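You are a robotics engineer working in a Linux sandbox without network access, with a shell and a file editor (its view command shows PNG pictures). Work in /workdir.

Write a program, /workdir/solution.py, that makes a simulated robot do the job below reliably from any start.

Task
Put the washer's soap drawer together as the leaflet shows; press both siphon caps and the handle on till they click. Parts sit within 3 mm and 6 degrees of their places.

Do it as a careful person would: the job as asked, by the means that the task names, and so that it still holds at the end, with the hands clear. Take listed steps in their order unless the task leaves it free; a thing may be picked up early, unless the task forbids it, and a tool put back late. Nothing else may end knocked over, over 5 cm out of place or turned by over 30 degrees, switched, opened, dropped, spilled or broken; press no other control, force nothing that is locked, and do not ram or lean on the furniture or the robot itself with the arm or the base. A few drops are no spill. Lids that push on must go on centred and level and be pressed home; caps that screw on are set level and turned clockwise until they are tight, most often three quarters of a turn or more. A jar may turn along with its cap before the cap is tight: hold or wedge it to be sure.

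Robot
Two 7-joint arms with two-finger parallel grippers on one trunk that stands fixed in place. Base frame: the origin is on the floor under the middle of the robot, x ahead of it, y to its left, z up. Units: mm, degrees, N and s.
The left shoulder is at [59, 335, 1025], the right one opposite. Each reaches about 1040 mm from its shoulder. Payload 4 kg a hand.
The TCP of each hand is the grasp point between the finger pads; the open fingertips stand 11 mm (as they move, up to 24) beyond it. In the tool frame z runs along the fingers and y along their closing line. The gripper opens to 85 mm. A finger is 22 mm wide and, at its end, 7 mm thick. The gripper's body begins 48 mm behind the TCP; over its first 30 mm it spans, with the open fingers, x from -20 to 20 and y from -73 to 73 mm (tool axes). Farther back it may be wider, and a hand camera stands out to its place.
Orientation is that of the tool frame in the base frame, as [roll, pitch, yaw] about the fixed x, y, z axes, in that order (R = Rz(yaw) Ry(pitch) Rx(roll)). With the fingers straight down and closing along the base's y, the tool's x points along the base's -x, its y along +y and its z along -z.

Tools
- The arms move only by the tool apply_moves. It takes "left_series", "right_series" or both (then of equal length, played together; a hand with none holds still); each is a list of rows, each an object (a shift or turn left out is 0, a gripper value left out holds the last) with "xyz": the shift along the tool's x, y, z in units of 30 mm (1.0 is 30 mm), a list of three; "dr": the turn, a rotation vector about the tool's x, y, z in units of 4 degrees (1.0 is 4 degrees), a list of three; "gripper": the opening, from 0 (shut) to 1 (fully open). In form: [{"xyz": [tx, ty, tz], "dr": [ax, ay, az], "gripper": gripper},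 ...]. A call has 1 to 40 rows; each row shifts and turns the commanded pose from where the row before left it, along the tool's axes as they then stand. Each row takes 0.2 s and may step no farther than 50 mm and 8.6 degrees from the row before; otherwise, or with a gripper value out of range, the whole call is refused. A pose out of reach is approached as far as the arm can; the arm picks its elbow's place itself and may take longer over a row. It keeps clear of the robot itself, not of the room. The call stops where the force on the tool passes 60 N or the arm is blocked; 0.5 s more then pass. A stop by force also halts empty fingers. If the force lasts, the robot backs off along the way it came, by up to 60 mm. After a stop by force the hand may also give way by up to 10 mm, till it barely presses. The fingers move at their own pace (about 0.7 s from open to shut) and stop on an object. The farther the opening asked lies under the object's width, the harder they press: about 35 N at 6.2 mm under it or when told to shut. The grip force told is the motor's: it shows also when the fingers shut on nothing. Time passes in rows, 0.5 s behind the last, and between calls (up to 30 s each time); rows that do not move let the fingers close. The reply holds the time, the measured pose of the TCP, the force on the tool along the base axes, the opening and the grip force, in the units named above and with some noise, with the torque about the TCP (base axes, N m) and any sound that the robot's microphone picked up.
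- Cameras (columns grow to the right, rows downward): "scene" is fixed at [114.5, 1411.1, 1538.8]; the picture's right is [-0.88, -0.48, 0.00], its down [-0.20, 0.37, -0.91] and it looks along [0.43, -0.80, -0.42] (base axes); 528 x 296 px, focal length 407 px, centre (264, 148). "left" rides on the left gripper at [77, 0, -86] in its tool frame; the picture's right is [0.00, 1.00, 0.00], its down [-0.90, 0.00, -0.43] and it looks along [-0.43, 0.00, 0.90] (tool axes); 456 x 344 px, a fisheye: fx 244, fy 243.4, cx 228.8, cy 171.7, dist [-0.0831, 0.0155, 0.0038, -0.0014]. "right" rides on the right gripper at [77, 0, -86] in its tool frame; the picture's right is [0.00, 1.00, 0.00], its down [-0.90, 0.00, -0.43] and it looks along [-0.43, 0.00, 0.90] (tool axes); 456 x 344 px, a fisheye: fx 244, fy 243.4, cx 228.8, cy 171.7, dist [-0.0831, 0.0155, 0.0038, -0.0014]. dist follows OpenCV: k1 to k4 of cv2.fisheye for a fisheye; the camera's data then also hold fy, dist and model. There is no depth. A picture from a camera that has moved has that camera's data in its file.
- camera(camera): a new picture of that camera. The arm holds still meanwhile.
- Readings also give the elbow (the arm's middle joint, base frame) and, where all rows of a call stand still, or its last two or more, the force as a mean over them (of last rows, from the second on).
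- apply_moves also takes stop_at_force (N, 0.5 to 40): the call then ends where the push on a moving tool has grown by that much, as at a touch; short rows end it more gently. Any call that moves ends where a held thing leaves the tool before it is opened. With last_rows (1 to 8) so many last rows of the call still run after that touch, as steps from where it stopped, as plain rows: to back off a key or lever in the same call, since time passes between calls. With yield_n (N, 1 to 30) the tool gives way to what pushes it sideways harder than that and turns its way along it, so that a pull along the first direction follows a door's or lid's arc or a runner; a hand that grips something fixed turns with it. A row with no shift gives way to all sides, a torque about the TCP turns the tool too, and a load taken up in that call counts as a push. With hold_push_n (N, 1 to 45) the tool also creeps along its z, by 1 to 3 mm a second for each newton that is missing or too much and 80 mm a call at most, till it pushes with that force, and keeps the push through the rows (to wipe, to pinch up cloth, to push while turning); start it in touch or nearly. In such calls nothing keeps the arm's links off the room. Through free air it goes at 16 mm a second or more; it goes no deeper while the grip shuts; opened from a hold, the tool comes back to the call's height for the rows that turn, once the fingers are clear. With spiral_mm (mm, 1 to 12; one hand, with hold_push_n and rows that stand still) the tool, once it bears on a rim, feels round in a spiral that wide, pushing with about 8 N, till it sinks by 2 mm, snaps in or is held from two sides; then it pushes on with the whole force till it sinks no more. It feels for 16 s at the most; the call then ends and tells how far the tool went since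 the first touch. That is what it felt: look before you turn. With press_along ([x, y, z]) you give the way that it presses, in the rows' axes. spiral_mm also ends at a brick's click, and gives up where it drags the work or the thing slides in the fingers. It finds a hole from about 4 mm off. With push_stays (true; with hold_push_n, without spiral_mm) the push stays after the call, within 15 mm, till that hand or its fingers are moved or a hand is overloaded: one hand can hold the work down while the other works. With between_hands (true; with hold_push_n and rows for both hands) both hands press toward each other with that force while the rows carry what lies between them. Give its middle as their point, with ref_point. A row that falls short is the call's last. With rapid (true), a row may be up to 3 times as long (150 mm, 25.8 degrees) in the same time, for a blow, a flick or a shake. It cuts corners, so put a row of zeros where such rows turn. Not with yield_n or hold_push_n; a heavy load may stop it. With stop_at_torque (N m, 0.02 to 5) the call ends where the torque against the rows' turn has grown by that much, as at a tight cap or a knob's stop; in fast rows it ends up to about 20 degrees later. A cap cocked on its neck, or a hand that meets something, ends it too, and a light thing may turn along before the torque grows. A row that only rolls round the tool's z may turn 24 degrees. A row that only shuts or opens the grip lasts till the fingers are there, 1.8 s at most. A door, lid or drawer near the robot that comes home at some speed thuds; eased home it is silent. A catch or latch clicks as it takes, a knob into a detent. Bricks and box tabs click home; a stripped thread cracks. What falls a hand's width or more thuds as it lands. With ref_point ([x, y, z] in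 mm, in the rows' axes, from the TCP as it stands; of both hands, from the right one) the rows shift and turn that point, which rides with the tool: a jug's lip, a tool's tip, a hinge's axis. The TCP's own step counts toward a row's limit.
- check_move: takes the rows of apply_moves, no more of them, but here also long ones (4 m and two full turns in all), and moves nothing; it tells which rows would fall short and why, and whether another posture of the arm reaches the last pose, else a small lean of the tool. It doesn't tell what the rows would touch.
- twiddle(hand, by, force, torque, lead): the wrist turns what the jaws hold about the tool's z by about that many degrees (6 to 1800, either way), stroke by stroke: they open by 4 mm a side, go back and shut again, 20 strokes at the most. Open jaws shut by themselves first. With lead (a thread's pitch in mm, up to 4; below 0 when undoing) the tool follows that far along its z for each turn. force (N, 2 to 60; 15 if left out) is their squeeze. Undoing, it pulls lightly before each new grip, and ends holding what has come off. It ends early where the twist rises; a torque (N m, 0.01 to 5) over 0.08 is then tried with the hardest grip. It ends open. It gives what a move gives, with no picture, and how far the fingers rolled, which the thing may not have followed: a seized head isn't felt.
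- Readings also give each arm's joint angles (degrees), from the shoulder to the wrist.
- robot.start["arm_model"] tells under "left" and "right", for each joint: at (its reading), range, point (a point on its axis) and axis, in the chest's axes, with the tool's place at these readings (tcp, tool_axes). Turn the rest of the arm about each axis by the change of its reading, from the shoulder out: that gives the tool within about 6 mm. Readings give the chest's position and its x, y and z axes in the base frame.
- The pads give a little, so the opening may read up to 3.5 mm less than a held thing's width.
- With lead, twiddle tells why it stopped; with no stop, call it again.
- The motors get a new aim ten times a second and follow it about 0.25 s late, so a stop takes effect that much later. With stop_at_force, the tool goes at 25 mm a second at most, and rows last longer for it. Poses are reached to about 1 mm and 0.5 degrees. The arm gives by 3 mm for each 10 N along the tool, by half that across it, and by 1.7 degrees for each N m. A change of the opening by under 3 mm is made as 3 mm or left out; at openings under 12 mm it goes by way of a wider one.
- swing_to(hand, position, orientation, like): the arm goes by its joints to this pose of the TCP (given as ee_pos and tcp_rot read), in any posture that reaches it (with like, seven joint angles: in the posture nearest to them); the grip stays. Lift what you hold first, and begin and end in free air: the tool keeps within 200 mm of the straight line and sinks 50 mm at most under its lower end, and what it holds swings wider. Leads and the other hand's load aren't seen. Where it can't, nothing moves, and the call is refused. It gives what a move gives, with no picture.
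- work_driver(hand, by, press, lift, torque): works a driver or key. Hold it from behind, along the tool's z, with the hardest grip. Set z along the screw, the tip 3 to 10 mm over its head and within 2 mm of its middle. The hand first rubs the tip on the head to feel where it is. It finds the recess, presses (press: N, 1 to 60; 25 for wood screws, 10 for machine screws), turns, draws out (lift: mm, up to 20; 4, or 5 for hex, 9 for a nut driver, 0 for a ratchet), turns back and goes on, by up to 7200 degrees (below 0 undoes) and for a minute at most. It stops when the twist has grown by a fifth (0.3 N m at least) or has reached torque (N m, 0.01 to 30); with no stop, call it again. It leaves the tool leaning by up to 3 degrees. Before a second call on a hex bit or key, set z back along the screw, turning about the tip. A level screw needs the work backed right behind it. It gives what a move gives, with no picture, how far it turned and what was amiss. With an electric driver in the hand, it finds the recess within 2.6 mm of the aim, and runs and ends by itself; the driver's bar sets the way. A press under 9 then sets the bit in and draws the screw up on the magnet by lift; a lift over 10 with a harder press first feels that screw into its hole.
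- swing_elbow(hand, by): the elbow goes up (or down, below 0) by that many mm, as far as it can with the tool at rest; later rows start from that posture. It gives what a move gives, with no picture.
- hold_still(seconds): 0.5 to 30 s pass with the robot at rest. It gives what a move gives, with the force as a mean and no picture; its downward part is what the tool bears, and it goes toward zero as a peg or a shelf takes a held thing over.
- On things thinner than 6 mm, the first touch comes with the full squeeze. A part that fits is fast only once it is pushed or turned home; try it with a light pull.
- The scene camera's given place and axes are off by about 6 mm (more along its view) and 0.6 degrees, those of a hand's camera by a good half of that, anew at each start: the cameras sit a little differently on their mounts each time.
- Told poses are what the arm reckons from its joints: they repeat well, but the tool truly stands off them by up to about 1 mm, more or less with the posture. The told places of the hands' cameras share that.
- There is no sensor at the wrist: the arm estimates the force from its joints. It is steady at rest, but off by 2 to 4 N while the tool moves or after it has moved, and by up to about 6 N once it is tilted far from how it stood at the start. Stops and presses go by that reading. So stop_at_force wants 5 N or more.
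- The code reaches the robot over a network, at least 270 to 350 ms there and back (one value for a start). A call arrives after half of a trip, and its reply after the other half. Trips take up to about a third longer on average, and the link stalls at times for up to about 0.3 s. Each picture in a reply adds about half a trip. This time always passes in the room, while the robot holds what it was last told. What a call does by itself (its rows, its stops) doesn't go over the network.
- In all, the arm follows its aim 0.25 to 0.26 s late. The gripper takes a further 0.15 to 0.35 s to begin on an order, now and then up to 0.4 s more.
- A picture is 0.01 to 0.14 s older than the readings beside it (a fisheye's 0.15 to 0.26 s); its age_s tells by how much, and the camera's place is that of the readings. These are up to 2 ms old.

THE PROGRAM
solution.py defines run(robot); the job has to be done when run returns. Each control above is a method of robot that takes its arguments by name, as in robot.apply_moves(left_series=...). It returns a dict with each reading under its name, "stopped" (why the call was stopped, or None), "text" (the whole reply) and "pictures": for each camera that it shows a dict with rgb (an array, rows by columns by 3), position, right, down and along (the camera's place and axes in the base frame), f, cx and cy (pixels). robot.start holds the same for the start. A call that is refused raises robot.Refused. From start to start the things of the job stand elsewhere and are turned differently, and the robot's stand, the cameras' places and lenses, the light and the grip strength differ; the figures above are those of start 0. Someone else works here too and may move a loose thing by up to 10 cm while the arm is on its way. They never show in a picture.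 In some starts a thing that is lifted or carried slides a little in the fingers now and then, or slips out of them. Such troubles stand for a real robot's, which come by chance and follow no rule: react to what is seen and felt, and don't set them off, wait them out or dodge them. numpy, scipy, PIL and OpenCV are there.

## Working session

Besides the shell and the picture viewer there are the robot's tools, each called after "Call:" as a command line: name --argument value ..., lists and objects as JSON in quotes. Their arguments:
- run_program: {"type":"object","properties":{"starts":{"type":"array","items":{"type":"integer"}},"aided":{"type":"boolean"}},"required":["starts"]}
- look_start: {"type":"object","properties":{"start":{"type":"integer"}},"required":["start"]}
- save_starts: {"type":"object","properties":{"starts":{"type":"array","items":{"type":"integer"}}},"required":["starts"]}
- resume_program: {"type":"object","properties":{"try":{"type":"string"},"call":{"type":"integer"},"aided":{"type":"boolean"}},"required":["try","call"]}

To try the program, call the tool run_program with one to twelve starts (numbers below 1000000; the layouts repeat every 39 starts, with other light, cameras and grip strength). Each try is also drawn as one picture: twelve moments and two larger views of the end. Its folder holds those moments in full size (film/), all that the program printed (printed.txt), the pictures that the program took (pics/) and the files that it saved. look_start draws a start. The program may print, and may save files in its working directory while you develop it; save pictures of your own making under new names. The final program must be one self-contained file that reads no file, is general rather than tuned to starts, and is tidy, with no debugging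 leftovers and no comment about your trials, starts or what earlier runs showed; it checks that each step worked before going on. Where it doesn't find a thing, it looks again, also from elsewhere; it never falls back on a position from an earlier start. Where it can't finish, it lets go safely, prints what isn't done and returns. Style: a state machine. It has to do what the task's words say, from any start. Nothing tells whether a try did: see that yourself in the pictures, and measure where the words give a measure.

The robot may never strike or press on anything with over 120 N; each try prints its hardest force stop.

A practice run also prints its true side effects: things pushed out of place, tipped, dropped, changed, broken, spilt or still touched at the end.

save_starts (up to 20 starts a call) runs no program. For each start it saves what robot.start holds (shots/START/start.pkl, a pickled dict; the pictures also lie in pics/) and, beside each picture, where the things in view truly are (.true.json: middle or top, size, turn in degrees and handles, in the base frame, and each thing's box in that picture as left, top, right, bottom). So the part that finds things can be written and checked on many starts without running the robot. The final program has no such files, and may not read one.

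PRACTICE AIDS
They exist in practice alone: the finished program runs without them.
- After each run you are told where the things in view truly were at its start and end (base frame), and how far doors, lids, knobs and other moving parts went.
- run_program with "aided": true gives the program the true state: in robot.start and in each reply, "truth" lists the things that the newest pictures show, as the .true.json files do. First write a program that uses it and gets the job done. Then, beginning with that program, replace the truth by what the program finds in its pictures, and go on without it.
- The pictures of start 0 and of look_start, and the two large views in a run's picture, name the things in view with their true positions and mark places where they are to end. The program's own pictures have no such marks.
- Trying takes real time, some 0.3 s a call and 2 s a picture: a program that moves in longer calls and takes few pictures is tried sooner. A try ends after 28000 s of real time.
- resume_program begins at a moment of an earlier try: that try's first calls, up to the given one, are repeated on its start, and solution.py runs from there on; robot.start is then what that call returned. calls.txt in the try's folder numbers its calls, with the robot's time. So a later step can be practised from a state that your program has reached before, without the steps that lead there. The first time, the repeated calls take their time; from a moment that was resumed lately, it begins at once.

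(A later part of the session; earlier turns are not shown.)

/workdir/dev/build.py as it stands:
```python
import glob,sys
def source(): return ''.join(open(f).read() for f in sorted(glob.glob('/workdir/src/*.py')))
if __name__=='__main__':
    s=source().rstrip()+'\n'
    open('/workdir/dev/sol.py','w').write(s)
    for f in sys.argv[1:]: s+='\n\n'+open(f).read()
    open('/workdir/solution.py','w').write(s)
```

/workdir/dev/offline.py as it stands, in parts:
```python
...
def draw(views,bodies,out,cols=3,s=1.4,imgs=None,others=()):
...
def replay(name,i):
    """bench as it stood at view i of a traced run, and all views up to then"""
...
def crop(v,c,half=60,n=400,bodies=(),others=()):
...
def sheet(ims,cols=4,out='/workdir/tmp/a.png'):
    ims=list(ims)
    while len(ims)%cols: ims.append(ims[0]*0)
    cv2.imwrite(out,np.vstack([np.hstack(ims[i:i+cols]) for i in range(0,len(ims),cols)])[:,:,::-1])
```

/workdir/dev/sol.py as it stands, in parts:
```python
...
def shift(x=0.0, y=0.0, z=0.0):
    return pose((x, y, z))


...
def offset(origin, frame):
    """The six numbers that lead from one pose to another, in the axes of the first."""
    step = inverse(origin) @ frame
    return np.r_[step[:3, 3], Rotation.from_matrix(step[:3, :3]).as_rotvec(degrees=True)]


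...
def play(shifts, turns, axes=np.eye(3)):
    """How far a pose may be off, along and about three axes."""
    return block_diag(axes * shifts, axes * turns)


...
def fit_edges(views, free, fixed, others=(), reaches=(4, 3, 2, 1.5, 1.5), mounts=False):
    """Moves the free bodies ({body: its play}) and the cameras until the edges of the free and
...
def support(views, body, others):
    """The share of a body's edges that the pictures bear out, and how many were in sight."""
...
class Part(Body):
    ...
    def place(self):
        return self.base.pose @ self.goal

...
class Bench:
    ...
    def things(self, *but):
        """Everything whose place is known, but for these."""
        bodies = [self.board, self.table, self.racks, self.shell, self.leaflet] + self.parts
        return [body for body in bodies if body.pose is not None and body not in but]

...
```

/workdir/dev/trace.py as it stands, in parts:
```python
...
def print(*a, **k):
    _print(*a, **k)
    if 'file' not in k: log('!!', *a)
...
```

```bash
cd /workdir/dev; ./lg 036_start9 "== find" 190 | head -90
```

```text
== find_board [] t=0 cpu=1 views=0 call=0
== survey [] t=0 cpu=2 views=2 call=2
  spot front panel True [50, 300.3, 41] [0, 0, -1] [0.89] [-0.1, 0.4, 0.5] [2, 3, 4, 5]
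  spot long divider True [-100.3, -20, 36.2] [-0, -0.01, -1] [0.83] [-0.7, 0.2, 0.6] [2, 3, 4, 5]
  spot short divider True [85.5, -210.7, 34] [-0, 0, -1] [0.89] [-0.2, -0.7, -0.6] [2, 3, 4, 5]
  spot short divider True [-14.8, -289.4, 33.9] [0, 0.01, -1] [0.88] [-0.6, 0.7, -0.7] [2, 3, 4, 5]
  spot gel flap True [85.4, -289.1, 33.7] [0, 0, -1] [0.91] [-0.3, 0.9, -0.9] [2, 3, 4, 5]
  spot sieve True [-14.8, -210, 34.6] [-0, 0, -1] [0.9] [-0.5, 0.1, 0] [2, 3, 4, 5]
  spot softener cover True [-97.3, 282.7, 13] [-0.01, 0, -1] [0.88, 0.69] [-1.4, -0.1, -0.5] [2, 3, 4, 5]
  spot handle True [88.2, 171.4, 8.2] [-0, -1, -0] [0, 0.85, 0.86, 0.55, 0.56, 0.6] [-0.1, 0.4, -0.3] [2, 3, 4, 5]
  spot siphon cap True [59.2, -322.2, 11.1] [-0.1, 1, 0.01] [0.92, 0.93, 0.89, 0.88, 0.77] [-0.6, 0.8, -0.5] [2, 3, 4, 5]
  spot siphon cap True [96.2, -258.3, 11] [0.12, 0.99, -0] [0.75, 0.88, 0.74, 0.58, 0.36] [0.5, -0.3, -0.5] [2, 3, 4, 5]
== find [siphon cap] t=90 cpu=56 views=12 call=39
  spot siphon cap True [59.2, -322.1, 11.1] [-0.14, 0.99, 0.01] [0.9] [-0.6, 0.9, -0.5] [12, 13]
  bore 12 0.0
  bore 13 1.0
  plan right shift w 22.0 tilts [39, 52] slack [24, 27] room [8, 8] to [-100, -250, 0]
== reach [siphon cap] t=133 cpu=61 views=14 call=45
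  reach [0.88] [-0, -0.5, 0.3, 0.1, 0.1, 0] [-0.8, 0.7, 0]
== find [siphon cap] t=176 cpu=62 views=15 call=62
  spot siphon cap True [-99.6, -248.8, 19] [0, 0, -1] [0.96] [-0.3, 0.4, -0.5] [15, 16]
  bore 15 1.0
  bore 16 1.0
  plan right final w 22.0 tilts [0, 0] slack [20, 36] room [8, 6.8] to [21, 30, 6]
== reach [siphon cap] t=202 cpu=66 views=17 call=71
  reach [0.89] [0, -0.3, 0.1, -0, -0.1, 7.4] [-0.5, 0.1, -0.5]
== aim [siphon cap] t=223 cpu=67 views=18 call=80
  gauge siphon cap 0.88 moved [-1.1, -1.6, -0.2, 0.4, 0.1, 0] to place [-0.6, -1.4, 36.1, 0.4, 0.2, 0.1] shell [0.2, -0.1, 0.2, -0, -0, -0.1] [-0.7, -0.5, -1.2] [18, 19]
== fit [siphon cap] t=235 cpu=69 views=20 call=86
   call r 3  F [-0, -0, 1] open 21.7 29.6 [0.5, -0.8, 30.4, -0.2, 0.2, 0.1] 
   call r 3  F [1, 0, -1] open 21.7 29.7 [-0.4, 0.6, 31.8, -0.1, 0.1, 0.1] 
   call r 12 s12 F [-2, 0, 7] open 21.7 29.8 [0.1, 0.6, 21.6, 0.1, -0.1, -0.2] 
   short right [5.7, 0.2] goal [650, -68, 816] [0, -0.01, -1] model [657, 68, -30] q [23, 58, -4, 55, 4, 68, 34] elbow [390, -199, 1250]
   call r 3 {'hold_push_n': 10, 'spiral_mm': 4, 'press_along': [0.0030796196316233357, -0.0046954646461425, 0.9999842341530598]} F [-2, -2, 8] open 21.7 29.5 [-1.1, 9.7, 0.6, 1, -1.4, 0] the
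== press [siphon cap] t=254 cpu=69 views=20 call=90
   call r 3  F [-4, -3, 12] open 21.7 29.9 [-0.9, 9.7, 0.5, 1, -1.4, 0] 
   call r 3  F [-3, -2, 16] open 21.7 29.9 [-0.8, 9.7, 0.4, 1.1, -1.6, 0] 
   call r 3  F [-5, -3, 20] open 21.7 29.8 [-0.5, 10, 0.3, 1.1, -1.7, 0.1] 
   call r 3  F [-5, -5, 22] open 21.7 29.3 [-0.4, 9.9, -0.8, 1.4, -1.8, 0] heard: snap
   short right [5.9, 0.1] goal [647, -59, 844] [0.03, 0.02, -1] model [651, 67, -30] q [23, 55, -4, 57, 4, 66, 33] elbow [380, -202, 1265]
== check [siphon cap] t=272 cpu=69 views=20 call=100
  gauge siphon cap 0.55 moved [-0.3, 7.8, -1.1, 4.3, -0.2, -0.5] to place [-0.3, 8, -1.2, 4.3, -0.2, -0.5] shell [0, -0.3, 0.1, -0, -0, -0] [-0.4, -2.9, -1.8] [20, 21]
!! check: the siphon cap is not seen in its place
== find [siphon cap] t=272 cpu=70 views=22 call=102
  spot siphon cap True [20.9, 38.8, 24.2] [-0, -0, -1] [0.77] [0.5, -1.2, -1.3] [22, 23]
  bore 22 1.0
  bore 23 1.0
  plan right final w 22.0 tilts [0, 0] slack [35, 36] room [4.6, 6.8] to [20, 30, 6]
== reach [siphon cap] t=289 cpu=77 views=24 call=110
  reach [0.61] [-0.6, 1.2, 1.7, 0.1, -0, 11.1] [-0.1, 0.1, 0.4]
   call r 11 s20 F [1, 0, -2] open 22.0 29.8 [-0.3, 10.3, 46, 0.4, -0.3, 68.4] 
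== aim [siphon cap] t=312 cpu=77 views=25 call=118
  gauge siphon cap 0.52 moved [-4.9, 2.6, -0.5, 7.3, 13.6, 0.1] to place [-4.8, 2.2, 37.3, 6.9, 13.8, -0] shell [-0.2, 0.6, 0, 0, -0, 0.2] [-0.8, 0.9, -0.9] [25, 26]
== fit [siphon cap] t=325 cpu=84 views=27 call=124
   call r 3  F [1, 2, 3] open 22.4 30.3 [-0.1, 0.4, 32.4, -0.2, 0.3, 0.2] 
   call r 12 s12 F [1, 0, 2] open 22.4 29.6 [-1.6, 0.4, 30.3, -0.7, 0.3, 0.5] stopped in row 7 (right hand): FORCE
   short right [14.3, 0.9] goal [642, -66, 816] [0.23, -0.13, -0.96] model [603, 53, 78] q [42, 52, 22, 71, -5, 51, -56] elbow [312, -114, 1284]
   call r 3 {'hold_push_n': 10, 'spiral_mm': 4, 'press_along': [-0.26660453634845066, -0.005223351666839522, 0.9637918539787482]} F [2, 0, -0] open 22.4 29.9 [-6.2, 0.1, 26.6, -1.3, 0.2, 3.6
== back_out [siphon cap] t=342 cpu=84 views=27 call=128
!! back_out: the siphon cap does not go in
== aim [siphon cap] t=344 cpu=84 views=27 call=129
  gauge siphon cap 0.65 moved [-6.1, 2.7, 0.5, 5.1, 12.5, 0.4] to place [-6.4, 3.1, 35.9, 5, 12.9, 0.2] shell [0.3, -0.8, 1.2, -0, -0, 0.2] [-0.6, 0.4, -2] [27, 28]
== fit [siphon cap] t=362 cpu=89 views=29 call=137
   call r 3  F [1, 2, 3] open 23.6 29.4 [-0.3, -0.1, 30.4, -0.1, -0, 0.1] 
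   call r 12 s12 F [2, 0, 2] open 23.9 30.3 [-0.4, -0, 24, -0.8, -0.2, 0.6] stopped in row 12 (right hand): FORCE
   short right [7.9, 1] goal [639, -66, 815] [0.44, -0.21, -0.88] model [560, 46, 103] q [54, 52, 32, 84, 2, 35, -68] elbow [258, -63, 1282]
   call r 3 {'hold_push_n': 10, 'spiral_mm': 4, 'press_along': [-0.49015438077256285, 0.03042852930978664, 0.8711043494401285]} F [2, 1, 2] open 24.3 29.5 [-5.8, -0.3, 19.9, -2.8, -0.8, 3.5]
== back_out [siphon cap] t=383 cpu=89 views=29 call=141
!! back_out: the siphon cap does not go in
== aim [siphon cap] t=384 cpu=89 views=29 call=142
  gauge siphon cap 0.88 moved [-5, 0.5, -1.1, 0.4, 8.5, 0.6] to place [-6, 1.1, 35.9, 0.1, 8.9, -0.1] shell [0.4, -0.9, 0.6, -0, -0, 0.7] [-0.7, 0.7, -0.1] [29, 30]
== fit [siphon cap] t=403 cpu=91 views=31 call=151
   call r 3  F [1, 2, 4] open 24.3 30.4 [-0.6, 0.1, 31.4, -0.1, 0.5, -0] 
   call r 12 s12 F [-2, 0, 10] open 25.1 30.7 [0.2, 0.9, 20.5, -0.1, -0.8, 0] 
   short right [4.4, 0.8] goal [637, -67, 816] [0.56, -0.21, -0.8] model [526, 43, 124] q [60, 52, 34, 92, 17, 23, -87] elbow [235, -46, 1281]
   call r 3 {'hold_push_n': 10, 'spiral_mm': 4, 'press_along': [-0.5995138596172164, 0.11296092110786457, 0.7923528017425897]} F [1, 1, 0] open 22.8 29.7 [5.4, 3.3, 13.6, 2.8, -2, 4.1] stopp
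== press [siphon cap] t=420 cpu=91 views=31 call=155
   call r 3  F [-0, 1, 4] open 22.8 29.7 [5.7, 3.2, 13.5, 2.7, -1.9, 4] 
   call r 3  F [-0, 1, 9] open 22.8 28.9 [5.8, 3.2, 13.5, 2.7, -2.1, 4] 
   call r 3  F [-2, -0, 14] open 22.8 29.3 [5.9, 3.2, 13.4, 2.6, -2.4, 3.9] 
   call r 3  F [-2, -0, 18] open 22.8 29.4 [6, 3.1, 13.5, 2.6, -2.5, 3.9] 
   call r 3  F [-2, -1, 22] open 22.8 29.5 [6.2, 3.3, 13.5, 2.7, -2.9, 3.9] 
   call r 3  F [-1, -0, 26] open 22.8 29.7 [6.4, 3.3, 13.3, 2.8, -3.1, 3.9] 
   call r 3  F [-1, 0, 30] open 23.2 30.0 [6.6, 3, 13.4, 3, -3.5, 4] 
   call r 3  F [-2, -0, 35] open 23.2 29.9 [6.9, 3.1, 13.3, 3.1, -3.8, 3.9] 
   call r 3  F [-2, -2, 38] open 23.2 29.9 [6.8, 3.4, 12.6, 3.2, -3.9, 4] 
   call r 3  F [-1, -1, 42] open 23.2 30.1 [6.8, 3.4, 12.6, 3.2, -3.9, 4] 
   call r 3  F [-0, -1, 46] open 23.2 30.3 [6.8, 3.5, 12.6, 3.3, -3.9, 3.9] 
   call r 3  F [-1, -1, 50] open 23.2 29.0 [6.9, 3.5, 12.5, 3.4, -3.9, 4.1] 
   call r 3  F [-1, -0, 54] open 23.2 30.3 [6.9, 3.5, 12.4, 3.5, -3.8, 4.1] 
```

```bash
cd /workdir/src; cat 50_parts.py; cat ../dev/offline.py
```

```text
# ------------------------------------------------------------------ the parts

Grip = namedtuple("Grip", "hold width cost")
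LEANS = (0, -10, 10, -20, 20, -30, 30)
STEEP_LEANS = (0, -15, 15, -30, 30, -38, 38, -45, 45, -52, 52)
HALF_TURN = turn(Z, 180)


def pinches(point, closing, approach, width, depth, leans=(0,), cost=0.0):
    """Grips on a point of a part, leant about the closing line, with the camera on either side.
    The lowest corner of the fingertips goes 'depth' beyond the point."""
    for lean, side in itertools.product(leans, (1, -1)):
        forward = carry(turn(closing, lean), approach)
        beyond = (depth - 11 * abs(np.sin(np.radians(lean)))) / np.cos(np.radians(lean))
        tcp = np.asarray(point, float) - (fingertip(width) - beyond) * forward
        yield Grip(frame_of(tcp, forward, side * closing), width, cost + 0.15 * abs(lean))


def plate_grips(thickness, rims, spans):
    """Grips on a plate in the xz plane: on its faces at points of its rim (x, z, the way in),
    and from edge to edge (x, z, closing line, width)."""
    grips = [grip for x, z, inward in rims for grip in pinches((x, 0, z), Y, inward, thickness, 7, STEEP_LEANS[:5])]
    depths = (thickness / 2 - 0.5, thickness / 2 + 0.7, 7)
    return grips + [grip for (x, z, closing, width), side, depth in itertools.product(spans, (-1, 1), depths)
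                    for grip in pinches((x, 0, z), closing, side * Y, width, depth, (0, -8, 8), 12 - depth)]


def corner_first(half, side, top, lean):
    """The way into a gap that is a millimetre wider than the part: one corner dips in and is
    laid against its wall, and the other then swings down past the opposite wall."""
    leant = turn(Y, side * lean, about=side * half * X)
    touch = side * (1.0 - 4.5 * np.tan(np.radians(lean)))
    return [shift(-side * 2.5, 0, top + 7) @ leant, shift(-side * 2.5, 0, top - 4.5) @ leant,
            shift(touch, 0, top - 4.5) @ leant, shift(side, 0, top - 4.5), shift(0, 0, top - 8)]


class Part(Body):
    """A part of the kit: how it can lie, how it is held, and how it goes to its place.
    Its goal is given in the frame of its base; it goes there against its own z."""

    rests = (turn(X, 90), turn(X, -90))
    twins = (np.eye(4),)
    clicks = passes = False
    hardest_push, least_gap = 50.0, 1.7

    def __init__(self, name, shape, colour, base, goal, rack=None):
        super().__init__(shape, None, colour)
        self.name, self.base, self.goal, self.rack = name, base, goal, rack
        self.fitted = self.clicked = False

    @property
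    def down(self):
        """The way down, in the part's own axes."""
        return -self.pose[2, :3]

    @property
    def place(self):
        return self.base.pose @ self.goal

    def level(self):
        """Takes out a tilt of a few degrees, since a part that nearly lies flat does lie flat."""
        down = unit(np.where(np.abs(self.down) < 0.09, 0, self.down))
        self.pose = self.pose @ turn(np.cross(down, self.down), angle(down, self.down), self.shape.middle)

    def marks(self, up_to=np.inf):
        """Some points on it, up to a height over its foot, that a picture of it should show."""
        points = self.shape.creases[0]
        points = points[points[:, 2] <= up_to]
        return carry(self.pose, points[::1 + len(points) // 30])

    def sides(self):
        """For each picture that is taken before it is gripped, the sides to take it from."""
        return [[heading(azimuth, 80) for azimuth in range(0, 360, 90)], [heading(azimuth, 45) for azimuth in range(0, 360, 30)]]

    def sides_for_aiming(self):
        """The same for the pictures that are taken when it is held before its place."""
        return [[self.place[:3, 1] * side + 0.7 * Z for side in (-1, 1)]]

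    def grips(self):
        """Grips with which it can go to its place."""
        raise NotImplementedError

    def loose_grips(self):
        """Grips with which it can be put down elsewhere or passed to the other hand."""
        raise NotImplementedError

    def set_downs(self):
        """Ways to put it down from which it is easier to take, each with what it costs."""
        return [(rest, 0.0) for rest in self.rests]

    def prods(self):
        """Poses of the shut fingers just behind it, from which they can push it home."""
        return []

    def topples(self):
        """Whether it will lie down by itself when it is let go as it stands."""
        return False

    def entry_path(self):
        """The poses, counted from its goal, through which it is led in."""
        raise NotImplementedError

    def guided(self, hold):
        """The pose of the tool, in the frame of the part, by which it is led in."""
        return hold

    def stations(self):
        """The shifts and turns, in the base frame, from its place to where it is held on the way in."""
        return self.place @ np.array([np.eye(4), shift(z=6) @ self.entry_path()[0]]) @ inverse(self.place)

    def in_place(self):
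        distance, degrees = self.miss()
        return distance < 2.4 and degrees < 4.8

    def engaged(self):
        """Whether it sits on its post or in its holes, pressed home or not."""
        x, y, z = carry(inverse(self.place), self.middle) - self.shape.middle
        return self.clicks and np.hypot(x, y) < 3.5 and z < PEG_LENGTH and self.miss()[1] < 9

    def miss(self):
        """How far it is from its place, in mm and in degrees."""
        centre = pose(self.shape.middle)
        return min((apart(self.place @ centre, self.pose @ twin @ centre) for twin in self.twins), key=sum)


class Cap(Part):
    """A siphon cap; its z runs from the open end to the closed one, and it lies on its +y side."""

    rests = (turn(X, -90), np.eye(4))
    twins = tuple(turn(Z, yaw) for yaw in range(0, 360, 30))
    clicks = True

    def sides(self):
        if abs(self.down[2]) > 0.8:
            return super().sides()
        return super().sides()[:1] + [[self.pose[:3, 2] * side + 0.8 * Z for side in (-1, 1)]]

    def sides_for_aiming(self):
        return [[heading(azimuth, 42) for azimuth in (-90, -65, -40, 40, 65, 90)]]

    def grips(self):
        return [grip for yaw in range(0, 180, 30)
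                for grip in pinches((0, 0, 26), heading(yaw), -Z, 2 * CAP_RADIUS, 6, LEANS[:5])]

    def loose_grips(self):
        if abs(self.down[2]) > 0.8:
            down = Z * np.sign(self.down[2])
            return [grip for yaw in range(0, 180, 30) for grip in
                    pinches(self.shape.middle - 4 * down, heading(yaw), down, 2 * CAP_RADIUS, 8, STEEP_LEANS)]
        grips = list(pinches(self.shape.middle, Z, Y, CAP_LENGTH, 8, LEANS, 12))
        for roll, height in itertools.product((0, -12, 12, -24, 24), (21, 27, 14, 32, 8, 37, 1)):
            down = carry(turn(Z, roll), Y)
            grips += pinches((0, 0, height), np.cross(Z, down), down, 2 * CAP_RADIUS, 8.5 - abs(roll) / 4,
                             STEEP_LEANS, 0.4 * abs(roll) + 0.4 * abs(height - 21))
        return grips

    def set_downs(self):
        return [(np.eye(4), 0.0), (turn(X, -90), 60.0)]

    def prods(self):
        return [grip for yaw in range(0, 180, 30) for grip in pinches((0, 0, CAP_LENGTH + 5), heading(yaw), -Z, 0, 0, LEANS[:5])]

    def entry_path(self):
        return [shift(z=POST_TOP - FLOOR + 5), shift(z=POST_TOP - FLOOR - 10)]

    def miss(self):
        return np.linalg.norm(carry(self.place, self.shape.middle) - self.middle), angle(self.place[:3, 2], self.pose[:3, 2])

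    def bore(self, view, others):
        """How plainly the picture shows the open end at z = 0 (above 0) or at the other end (below 0)."""
        for height, sign in ((0, 1), (CAP_LENGTH, -1)):
            middle, rim = (carry(self.pose, circle(1, 0.4) * radius + height * Z) for radius in (2.0, 7.8))
            facing = unit(view.eye - middle.mean(0)) @ self.pose[:3, 2] * -sign
            if facing > 0.4 and view.sees(np.vstack([middle, rim]), others).mean() > 0.85:
                inner, outer = (np.median(sample(view.rgb, view.project(ring)[None])[..., 2]) for ring in (middle, rim))
                return sign * np.clip((0.65 - inner / outer) / 0.2, -1, 1)
        return 0.0

    def orient(self, views, others):
        """Sets its frame by the open end; tells whether the pictures showed which end that is."""
        vote = sum(self.bore(view, others) for view in views)
        if vote < 0:
            self.pose = self.pose @ turn(X, 180, about=self.shape.middle)
        if abs(self.down[2]) < 0.8:
            self.pose = self.pose @ turn(Z, np.degrees(np.arctan2(-self.down[0], self.down[1])))
        return abs(vote) > 0.5


class Plate(Part):
    """A part that stands on its edge in a rack, and is held at the top by its faces."""

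    passes = True

    def sides(self):
        return [[self.pose[:3, 1] * side + 1.4 * Z for side in (-1, 1)]] if self.down[2] < -0.98 else super().sides()


class Divider(Plate):
    """A plate that is held by its tab and slides down between ribs."""

    twins = (np.eye(4), HALF_TURN)

    def grips(self):
        return list(pinches(self.shape.boxes[1].mean(1), Y, -Z, 4, 6.5, LEANS))

    def loose_grips(self):
        half = self.shape.high[0]
        return plate_grips(4, [(0, 61, -Z), (half - 7, 24, -X), (7 - half, 24, X), (0, 7, Z), (18, 7, Z), (-18, 7, Z)],
                           [(0, 24, X, 2 * half), (0, 12, X, 2 * half), (0, 34, X, 2 * half), (0, 34, Z, 68),
                            (25, 24, Z, 48), (-25, 24, Z, 48)])

    def entry_path(self):
        return corner_first(self.shape.high[0], np.sign(self.goal[0, 3]), RIM - FLOOR, 8.0)


class LongDivider(Divider):
    twins = (np.eye(4),)

    def loose_grips(self):
        return plate_grips(4, [(-15, 63, -Z), (-15, 7, Z), (70, 7, Z)], [(x, 26, Z, 52) for x in (30, 45, -60, 70)])

    def entry_path(self):
        return corner_first(self.shape.high[0], -1, RIM - FLOOR, 2.4)


class Cover(Part):
    rests = (np.eye(4),)

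    def sides_for_aiming(self):
        return [[heading(azimuth, 28) for azimuth in range(0, 360, 30)]]

    def grips(self):
        knob = self.shape.boxes[1].mean(1)
        return list(pinches(knob, Y, -Z, 12, 5, LEANS[:5])) + list(pinches(knob, X, -Z, 27, 5, LEANS[:5], 8))

    def loose_grips(self):
        return self.grips() + [grip for x, side, depth in itertools.product((0, 20, -20), (-1, 1), (2, 6))
                               for grip in pinches((x, 0, 7.5), Y, side * Z, 70, depth, STEEP_LEANS[:7], 15 - depth)]

    @property
    def passes(self):
        return self.down[2] > -0.7

    def entry_path(self):
        """Down past the tab of the divider, then up to it."""
        return [shift(-3, 0, 18), shift(-3, 0, 9.5), shift(z=8.5), shift(z=4)]


class Panel(Plate):
    def sides_for_aiming(self):
        return [[-self.place[:3, 1] + 0.7 * Z]]

    def grips(self):
        return [grip for x in (0, -20, 20) for grip in pinches((x, 0, 71), Y, -Z, 8, 9, LEANS[:5], abs(x))]

    def loose_grips(self):
        return plate_grips(8, [(0, 71, -Z), (0, 9, Z), (71, 40, -X), (-71, 40, X)], [(x, 40, Z, 80) for x in (-25, 25, -45, 45)])

    def entry_path(self):
        """One end is laid against the rail's face, and that end's hook goes over the rail first."""
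        leant = turn(Y, 4.0, about=45.5 * X)
        return [shift(2, 2.5, 62) @ leant, shift(2, 2.5, 51.2) @ leant, shift(2, -0.7, 51.2) @ leant,
                shift(2, -0.7, 46.5) @ leant, shift(-1.3, -0.7, 46.5) @ leant, shift(-1, -0.7, 46.5), shift(z=42)]


class Handle(Part):
    """Its z runs from the tips of the pegs to the back of the bar."""

    rests = (turn(X, 90), np.eye(4), turn(X, 180))
    twins = (np.eye(4), HALF_TURN)
    clicks, hardest_push, least_gap = True, 17.0, 0.6

    def sides_for_aiming(self):
        return [[heading(-100, 55)], [heading(-165, 15)], [heading(azimuth, 35) for azimuth in (60, 90, 120, 150)]]

    def grips(self):
        return [grip for side in (-1, 1) for grip in pinches((0, 0, 28), Z, side * Y, 14, 0.5)]

    def loose_grips(self):
        grips, standing = [], abs(self.down[2]) > 0.75
        down = Z * np.sign(self.down[2]) if standing else Y * np.sign(self.down[1])
        for depth in (5, 1, -2.5):
            for x in (0, -14, 14, -54.5, 54.5):
                grips += pinches((x, 0, 28), Y if standing else Z, down, 16 if standing else 14, depth, LEANS[:5],
                                 0.3 * abs(x) + 2 * (5 - depth))
            for x in (-35, 35) if depth > 0 and not standing else ():
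                grips += pinches((x, 0, 8.5), X, down, 14, depth + 1, LEANS[:3], 20 - 2 * depth)
        return grips

    def set_downs(self):
        """Flat on its side; one that stands on its pegs is leant over until it will lie down."""
        if abs(self.down[2]) > 0.75:
            base = np.eye(4) if self.down[2] < 0 else turn(X, 180)
            return [(turn(X, lean) @ base, 0.0) for lean in ((-35, 35) if self.down[2] < 0 else (-50, 50))]
        return [(turn(X, -90) @ twin, 0.0) for twin in self.twins]

    def prods(self):
        return list(pinches((0, 0, 54), Z, Y * np.sign(self.down[1]), 0, 6))

    def topples(self):
        return 0.5 < abs(self.down[2]) < 0.9

    def entry_path(self):
        return [shift(z=PEG_LENGTH + 5), shift(z=PEG_LENGTH - 2.5)]

    def guided(self, hold):
        """The finger behind the bar only just fits there; the hand leans away from the panel, about the pegs."""
        return turn(X, -2.5 - np.degrees(np.arcsin(hold[2, 2])), about=2 * Z) @ hold


def kit(shell):
    """The parts in the order of the leaflet, with their goals and the racks in which they come."""
    racks = [shift(x, y) for x, y in PLATE_RACKS]
    panel = Panel("front panel", PANEL, "grey", shell, shift(0, 132.5, 0), shift(50, 304))
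    return [Cap("siphon cap", CAP, "blue", shell, shift(x, y, FLOOR + 2)) for x, y in POSTS] + [
        LongDivider("long divider", LONG_DIVIDER, "grey", shell, shift(z=FLOOR) @ turn(Z, 90), shift(-100, -20) @ turn(Z, 90)),
        Divider("short divider", PLATE, "green", shell, shift(-ROW, NEAR_SLOTS[0], FLOOR), racks[1]),
        Divider("short divider", PLATE, "green", shell, shift(-ROW, NEAR_SLOTS[1], FLOOR), racks[0]),
        Divider("sieve", SIEVE, "black", shell, shift(ROW, FAR_SLOTS[1], FLOOR), racks[2]),
        Divider("gel flap", PLATE, "orange", shell, shift(ROW, FAR_SLOTS[0], FLOOR), racks[3]),
        Cover("softener cover", COVER, "blue", shell, shift(-ROW, 69.5, RIM - 6) @ turn(Z, -90)),
        panel,
        Handle("handle", HANDLE, "grey", panel, shift(0, 4 - PEG_LENGTH, HOLE_HEIGHT) @ turn(X, -90), shift(60, 210, 3))]


import build,pickle,glob,json,time,sys,os
exec(build.source())
def truth(s):
    T={}
    for c in ['scene','left','right']:
        for t in json.load(open(f'/workdir/shots/{s}/pics/000_{c}.true.json'))['things']: T[(t['name'],tuple(t['centre']))]=t
    return list(T.values())
class Fake:
    def __init__(s,start): s.start=start
def load(d):
    recs=pickle.load(open(d+'/views.pkl','rb'))
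    b=Bench(Fake(recs[0]['readings'])); V=[]
    for r in recs:
        b.readings.update(r['readings']); arm=b.arms[r['arm']=='right']
        V.append(b.view({'pictures':{r['arm']:r['pic']}},arm))
    return b,V
def draw(views,bodies,out,cols=3,s=1.4,imgs=None,others=()):
    ims=[]
    for i,v in enumerate(views):
        a=cv2.resize((v.rgb if imgs is None else imgs[i]).astype(np.uint8),None,fx=s,fy=s,interpolation=cv2.INTER_CUBIC)
        for b in bodies:
            p,_=v.edges(b,list(bodies)+list(others))
            for u in v.project(carry(b.pose,p)): cv2.circle(a,tuple(int(x*16) for x in (u+.5)*s-.5),8,(255,0,255),-1,shift=4)
        ims.append(a)
    while len(ims)%cols: ims.append(ims[0]*0)
    cv2.imwrite(out,np.vstack([np.hstack(ims[i:i+cols]) for i in range(0,len(ims),cols)])[:,:,::-1])
DIRS={int(d.split('start')[1]):d for d in sorted(glob.glob('/workdir/runs/00[67]_*')) if len(pickle.load(open(d+'/views.pkl','rb')))>5}
np.set_printoptions(suppress=True,linewidth=200)
def ready(s):
    k=pickle.load(open('/workdir/dev/kit.pkl','rb'))[s]; b,V=load(DIRS[s])
    b.shell.pose,b.leaflet.pose=k['shell'],k['leaflet']; b.lay_out(b.shell.pose@inverse(SHELL_STANDS))
    for a,m,w in zip(b.arms,k['mounts'],k['white']): a.mount,a.white=m,w
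    for v,d in zip(V,k['drift']): v.drift=d
    for p in b.parts:
        if p.rack is not None: p.pose=b.board.pose@p.rack
    return b,V[2:]
def replay(name,i):
    """bench as it stood at view i of a traced run, and all views up to then"""
    d=glob.glob(f'/workdir/runs/*{name}')[0]; recs=pickle.load(open(d+'/views.pkl','rb'))
    b=Bench(Fake(recs[0]['readings'])); V=[]
    for r in recs[:i+1]:
        b.readings.update(r['readings']); arm=b.arms[r['arm']=='right']
        V.append(b.view({'pictures':{r['arm']:r['pic']}},arm))
    k=recs[i]['snap']; b.lay_out(k['board']); b.shell.pose,b.leaflet.pose=k['shell'],k['leaflet']
    for p,(q,f) in zip(b.parts,k['parts']): p.pose,p.fitted=q,f
    for a,m,w,l in zip(b.arms,k['mounts'],k['white'],k['loads']):
        a.mount,a.white,a.aim=m,w,a.tool
        if l: a.load,a.hold=b.parts[l[0]],l[1]
    return b,V
def crop(v,c,half=60,n=400,bodies=(),others=()):
    f=frame_of(c,c-v.eye,-Z+0.01*X); g=np.linspace(-half,half,n)
    P=carry(f,np.stack(np.meshgrid(g,g,[0.]),-1)[:,:,0])
    im=np.ascontiguousarray(sample(v.rgb,v.project(P),cv2.INTER_CUBIC).clip(0,255).astype(np.uint8))
    e=carry(inverse(f),v.eye)
    for b in bodies:
        p,_=v.edges(b,list(bodies)+list(others)); q=carry(inverse(f)@b.pose,p); q=e+(q-e)*(-e[2]/(q[:,2:]-e[2]))
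        for u in (q[:,:2]+half)/(2*half)*(n-1): cv2.circle(im,tuple(int(x*16) for x in u),14,(255,0,255),-1,cv2.LINE_AA,shift=4)
    return im
def sheet(ims,cols=4,out='/workdir/tmp/a.png'):
    ims=list(ims)
    while len(ims)%cols: ims.append(ims[0]*0)
    cv2.imwrite(out,np.vstack([np.hstack(ims[i:i+cols]) for i in range(0,len(ims),cols)])[:,:,::-1])
```

```bash
cd /workdir/runs/036_start9; ls | head; ls pics | sed -n 15,60p | tr '\n' ' '; sed -n 84,104p calls.txt | cut -c1-200; grep -n "spiral" log.txt | head -3 | cut -c150-500
```

```text
calls.txt
film
film.png
log.txt
pics
printed.txt
solution.py
states.pkl
views.pkl
019_right.json 019_right.png 022_right.json 022_right.png 027_right.json 027_right.png 031_left.json 031_left.png 035_left.json 035_left.png 044_left.json 044_left.png 048_left.json 048_left.png 052_left.json 052_left.png 056_right.json 056_right.png 060_right.json 060_right.png 065_right.json 065_right.png 088_right.json 088_right.png 092_right.json 092_right.png 098_right.json 098_right.png 108_left.json 108_left.png 109_right.json 109_right.png 127_left.json 127_left.png 128_right.json 128_right.png 133_right.json 133_right.png 137_right.json 137_right.png 141_right.json 141_right.png 152_left.json 152_left.png 153_right.json 153_right.png 84 234.9 s apply_moves
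85 235.2 s camera
86 235.7 s camera
87 237.6 s apply_moves
88 239.0 s apply_moves
89 242.2 s apply_moves
90 254.5 s apply_moves
91 255.8 s apply_moves
92 257.3 s apply_moves
93 258.7 s apply_moves
94 260.1 s apply_moves
95 261.7 s apply_moves
96 264.2 s apply_moves
97 266.2 s apply_moves
98 267.6 s apply_moves
99 269.1 s apply_moves
100 271.5 s apply_moves
101 271.8 s camera
102 272.3 s camera
103 274.5 s check_move
104 279.4 s apply_moves
0] open 21.7 29.5 [-1.1, 9.7, 0.6, 1.0, -1.4, 0.0] the right tool went since the first touch: [-1.7, 9.3, -0.6]
0] open 22.4 29.9 [-6.2, 0.1, 26.6, -1.3, 0.2, 3.6] stopped in row 3 (right hand): it sank and bears again, or is held from two sides; the commanded pose is now the measured one
open 24.3 29.5 [-5.8, -0.3, 19.9, -2.8, -0.8, 3.5] stopped in row 3 (right hand): it sank and bears again, or is held from two sides; the commanded pose is now the measured one
```

```bash
cd /workdir/dev; export OMP_NUM_THREADS=1 OPENBLAS_NUM_THREADS=1; grep -n "CAP\b\|CAP_\|POST" ../src/20_shapes.py | cut -c1-220; cat > e.py <<'E'
from offline import *
b,V=replay('036_start9',24)
c=b.parts[0].place[:3,3]+20*Z
sheet([crop(V[i],c,50,400) for i in (18,19,20,21,22,23,24)])
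E
python3 e.py
```

```text
189:POSTS = ((-ROW, 50), (-ROW, -15))
190:FLOOR, RIM, POST_TOP = 4.0, 56.0, 30.0
191:CAP_LENGTH, CAP_RADIUS = 38.0, 11.0
213:    rods=[(x, y, FLOOR, POST_TOP, 4.2) for x, y in POSTS])
215:CAP = Shape(rods=[(0, 0, 0, CAP_LENGTH - 2, CAP_RADIUS), (0, 0, CAP_LENGTH - 2, CAP_LENGTH, CAP_RADIUS - 1.8)])
```

View /workdir/tmp/a.png

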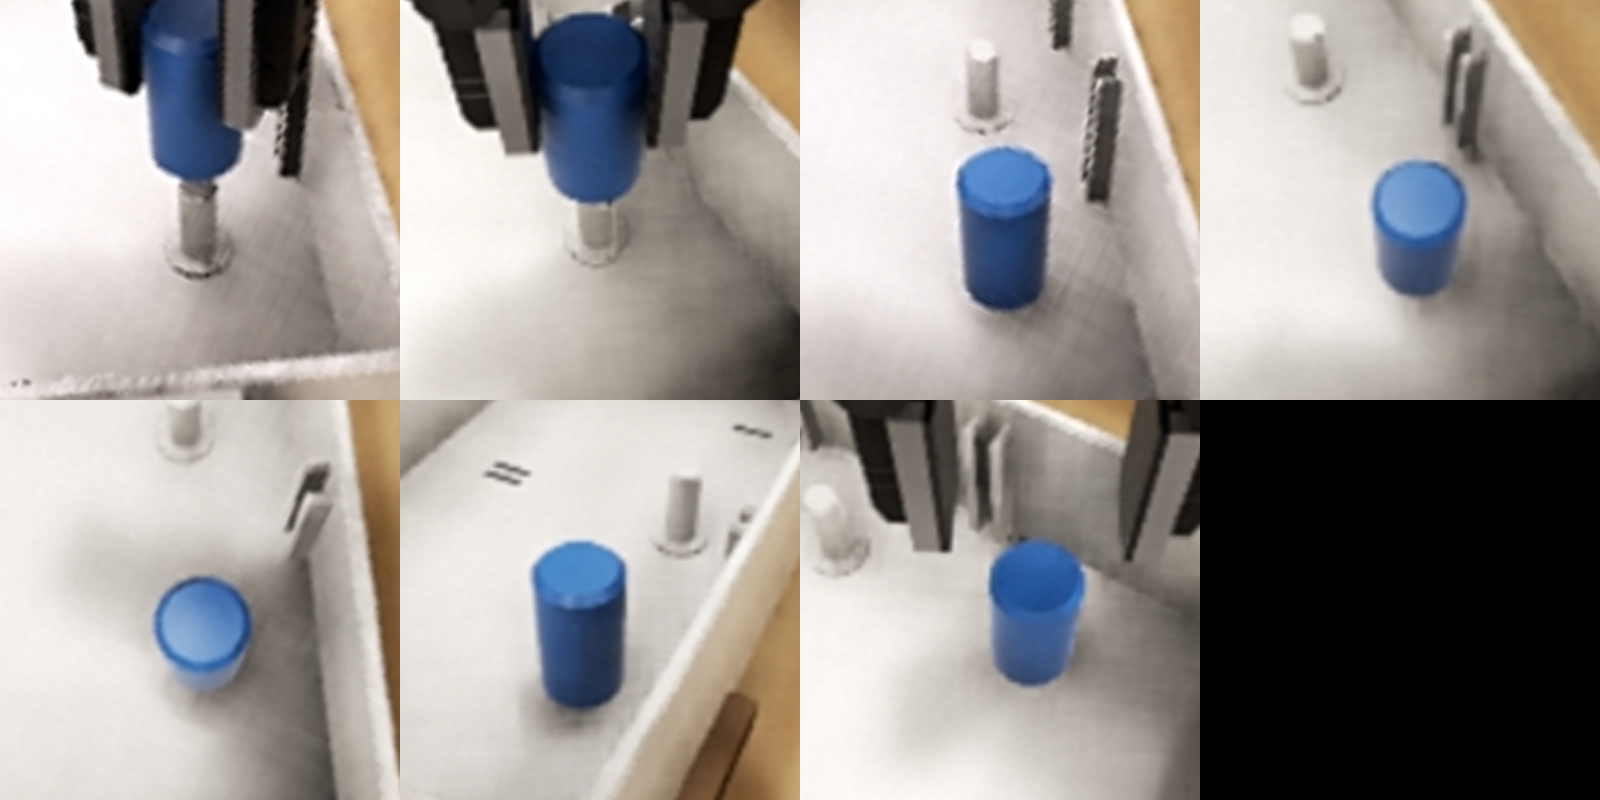

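```bash
cd /workdir/dev; export OMP_NUM_THREADS=1 OPENBLAS_NUM_THREADS=1; sed -n 180,263p ../src/20_shapes.py; cat > e.py <<'E'
from offline import *
b,V=replay('036_start9',24)
s0=b.shell.pose
for idx in ([18,19],[20,21],[22,23]):
  for dy in (0,10):
    b.shell.pose=s0@shift(y=dy)
    vs=[V[i] for i in idx]
    fit_edges(vs,{b.shell:play((3,3,0.5),(0.05,0.05,1))},[],b.things(b.shell),reaches=(6,5,4,3,2,1.5))
    print(idx,dy,offset(s0,b.shell.pose).round(1),np.round(support(vs,b.shell,b.things(b.shell)),2))
b.shell.pose=s0
draw([V[i] for i in (19,21,22,23)],[b.shell,b.racks],'/workdir/tmp/a.png',2,1.6)
E
python3 e.py
```

```text
    spans = [[(-length / 2, length / 2), (side * inner, side * outer)] for side in (-1, 1)]
    return [(*np.add(span[along], x), *np.add(span[1 - along], y), *height) for span in spans]


# ------------------------------------------------------------------ the drawings of the kit
# The board's frame lies in the middle of its top, with the leaflet toward +x and the drawer's
# front toward +y.  The frames of the parts lie in the middle of their feet.

NEAR_SLOTS, FAR_SLOTS, ROW = (20, -50), (40, -85), 34
POSTS = ((-ROW, 50), (-ROW, -15))
FLOOR, RIM, POST_TOP = 4.0, 56.0, 30.0
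CAP_LENGTH, CAP_RADIUS = 38.0, 11.0
HOLE_HEIGHT, PEG_LENGTH = 45.0, 7.0
PLATE_RACKS = ((-15, -290), (85, -210), (-15, -210), (85, -290))

BOARD = Shape([(-140, 140, -340, 340, -10, 0)], spacing=6)
TABLE = Shape([(-155, 480, -385, 385, -40, -10)], spacing=20)
SURROUNDS = Shape(mirrored([(-155, 900, 530, 900, -40, 170)], 1), spacing=100)
RACKS = Shape(
    [box for x, y in PLATE_RACKS for box in cheeks(x, y, 40, 2.5, 8.5, (0, 12))]
    + [box for y in (-35, 65) for box in cheeks(-100, y, 30, 2.5, 8.5, (0, 12), along=1)]
    + [box for x in (-15, 115) for box in cheeks(x, 304, 24, 4.5, 10.5, (0, 14))]
    + [box for y in (-90, 50) for box in cheeks(55, y, 40, 70.5, 76.5, (0, 12), along=1)]
    + [(25, 85, -146.5, -140.5, 0, 12), (13, 107, 198, 222, 0, 10)])
LEAFLET = Shape([(0, 4, -210, 210, 0, 305)], spacing=8)
LEAFLET_STANDS = shift(163, 0, -10) @ turn(Y, 30)
SHELL = Shape(
    mirrored([(66, 70, -120, 120, 0, RIM)], 0) + mirrored([(-70, 70, 116, 120, 0, RIM)], 1)
    + [(-70, 70, -120, 120, 0, FLOOR), (-35, 35, 120, 124.5, 0, 54), (-45, 45, 124.5, 128, 0, 54),
       (-51, 51, 120, 128, 0, 4)]
    + [box for y in NEAR_SLOTS for box in cheeks(-63, y, 6, 2.5, 5.5, (FLOOR, 48))]
    + [box for y in FAR_SLOTS for box in cheeks(63, y, 6, 2.5, 5.5, (FLOOR, 48))]
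    + [box for y in (-113, 113) for box in cheeks(0, y, 6, 2.5, 5.5, (FLOOR, 48), along=1)],
    rods=[(x, y, FLOOR, POST_TOP, 4.2) for x, y in POSTS])
SHELL_STANDS = shift(55, -20)
CAP = Shape(rods=[(0, 0, 0, CAP_LENGTH - 2, CAP_RADIUS), (0, 0, CAP_LENGTH - 2, CAP_LENGTH, CAP_RADIUS - 1.8)])
LONG_DIVIDER = Shape(
    [(-115.5, 115.5, -2, 2, 0, 52), (-33, 3, -2, 2, 52, 70)]
    + [box for x in NEAR_SLOTS for box in cheeks(x, 5, 6, 2.5, 5.5, (2, 45), along=1)]
    + [box for x in FAR_SLOTS for box in cheeks(x, -5, 6, 2.5, 5.5, (2, 45), along=1)])
TAB = (-12.5, 12.5, -2, 2, 48, 68)
PLATE = Shape([(-31.3, 31.3, -2, 2, 0, 48), TAB], spacing=2.5)
SIEVE = Shape([(-31.3, 31.3, -2, 2, 0, 7), TAB, (-31.3, 31.3, -2, 2, 41, 48)] + mirrored([(23.5, 31.3, -2, 2, 7, 41)], 0),
              spacing=2.5)
COVER = Shape([(-47, 47, -35, 35, 6, 9), (-29.5, -3, -5.5, 5.5, 9, 26)] + mirrored([(42.5, 45.5, -30.5, 30.5, 0, 6)], 0)
              + mirrored([(-45.5, 45.5, 27.5, 30.5, 0, 6)], 1), holes=[((22, 0, 9), Z, 16), ((22, 0, 6), -Z, 16)])
PANEL = Shape(
    [(-80, 80, -4, 4, 0, 80)] + mirrored([(45.5, 51, -12, -4, 4, 52), (38, 51, -12, -8.5, 4, 52)], 0),
    holes=[((x, 4, HOLE_HEIGHT), Y, 3.5) for x in (-35, 35)])
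HANDLE = Shape([(-50, 50, -8, 8, 21, 35)], spacing=2.5, rounding=2.7,
               rods=[rod for x in (-35, 35) for rod in ((x, 0, PEG_LENGTH, 21, 7), (x, 0, 0, PEG_LENGTH, 2.8))])


# ------------------------------------------------------------------ the hand, in its tool frame

FULL_OPENING = 85.0
EYE = pose((77, 0, -86), np.column_stack([Y, heading(180, -25.5), heading(180, 64.5)]))
JAWS = Shape([(-11, 11, -30, 30, 0, 20)], spacing=7)
OPEN_PADS = Lines(mirrored([(-11.1, 8.4, 42.7, 42.7, 10.2, 10.2), (-11.1, -11.1, 42.7, 42.7, -25, 10.2),
                            (8.4, 8.4, 42.8, 51.3, 10.2, 10.2), (8.4, 8.4, 45.9, 45.9, -25, 10.2)], 1))


def fingertip(opening):
    """How far the fingertips stand beyond the TCP."""
    return np.sqrt(57.0 ** 2 - (opening / 2 - 6.5) ** 2) - 33.0


@lru_cache(maxsize=None)
def hand_shape(opening):
    half, tip = opening / 2, fingertip(opening)
    knuckle, crank = np.array([half + 25, tip - 50]), np.array([56 + opening / 7, -64 - opening * 0.28])
    boxes = [(-11, 11, half, half + 7.5, tip - 37.5, tip), (-8, 8, half, half + 13, tip - 38, tip - 5),
             (-14, 14, half + 2, half + 17, tip - 50, tip - 37), (-14, 14, half + 2, half + 26, tip - 55, tip - 42)]
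    for share in np.linspace(0, 1, 6):
        y, z = knuckle + (crank - knuckle) * share
        boxes.append((-14, 14, y - 7, y + 7, z - 7, z + 7))
        y, z = (half + 10) * (1 - share) + 13 * share, (tip - 55) * (1 - share) - 80 * share
        boxes.append((-19, 19, y - 7, y + 7, z - 7, z + 7))
    return Shape(mirrored(boxes, 1) + [(-20, 20, -28, 28, -70, -48), (-20, 20, -44, 44, -100, -62),
                                       (-59, -30, -16, 16, -122, -79), (62, 99, -17, 17, -115, -79),
                                       (35, 65, -17, 17, -126, -100), (35, 84, -47, 47, -168, -141)],
                 rods=[(0, 0, -320, -98, 42)], spacing=6)


[18, 19] 0 [ 0.9 -0.4  0.2 -0.  -0.   0.1] [   0.76 1310.  ]
[18, 19] 10 [ 0.9  7.9 -0.  -0.  -0.   0.1] [   0.47 1356.  ]
[20, 21] 0 [-0.2  0.  -0.4  0.  -0.  -0. ] [   0.44 1827.  ]
[20, 21] 10 [ 0.1  9.7  0.1 -0.1  0.   0.1] [   0.81 1783.  ]
[22, 23] 0 [ 0.5  1.  -0.4  0.  -0.   0.1] [   0.48 1815.  ]
[22, 23] 10 [ 0.1  9.9  0.3 -0.  -0.   0.2] [   0.79 1917.  ]
```

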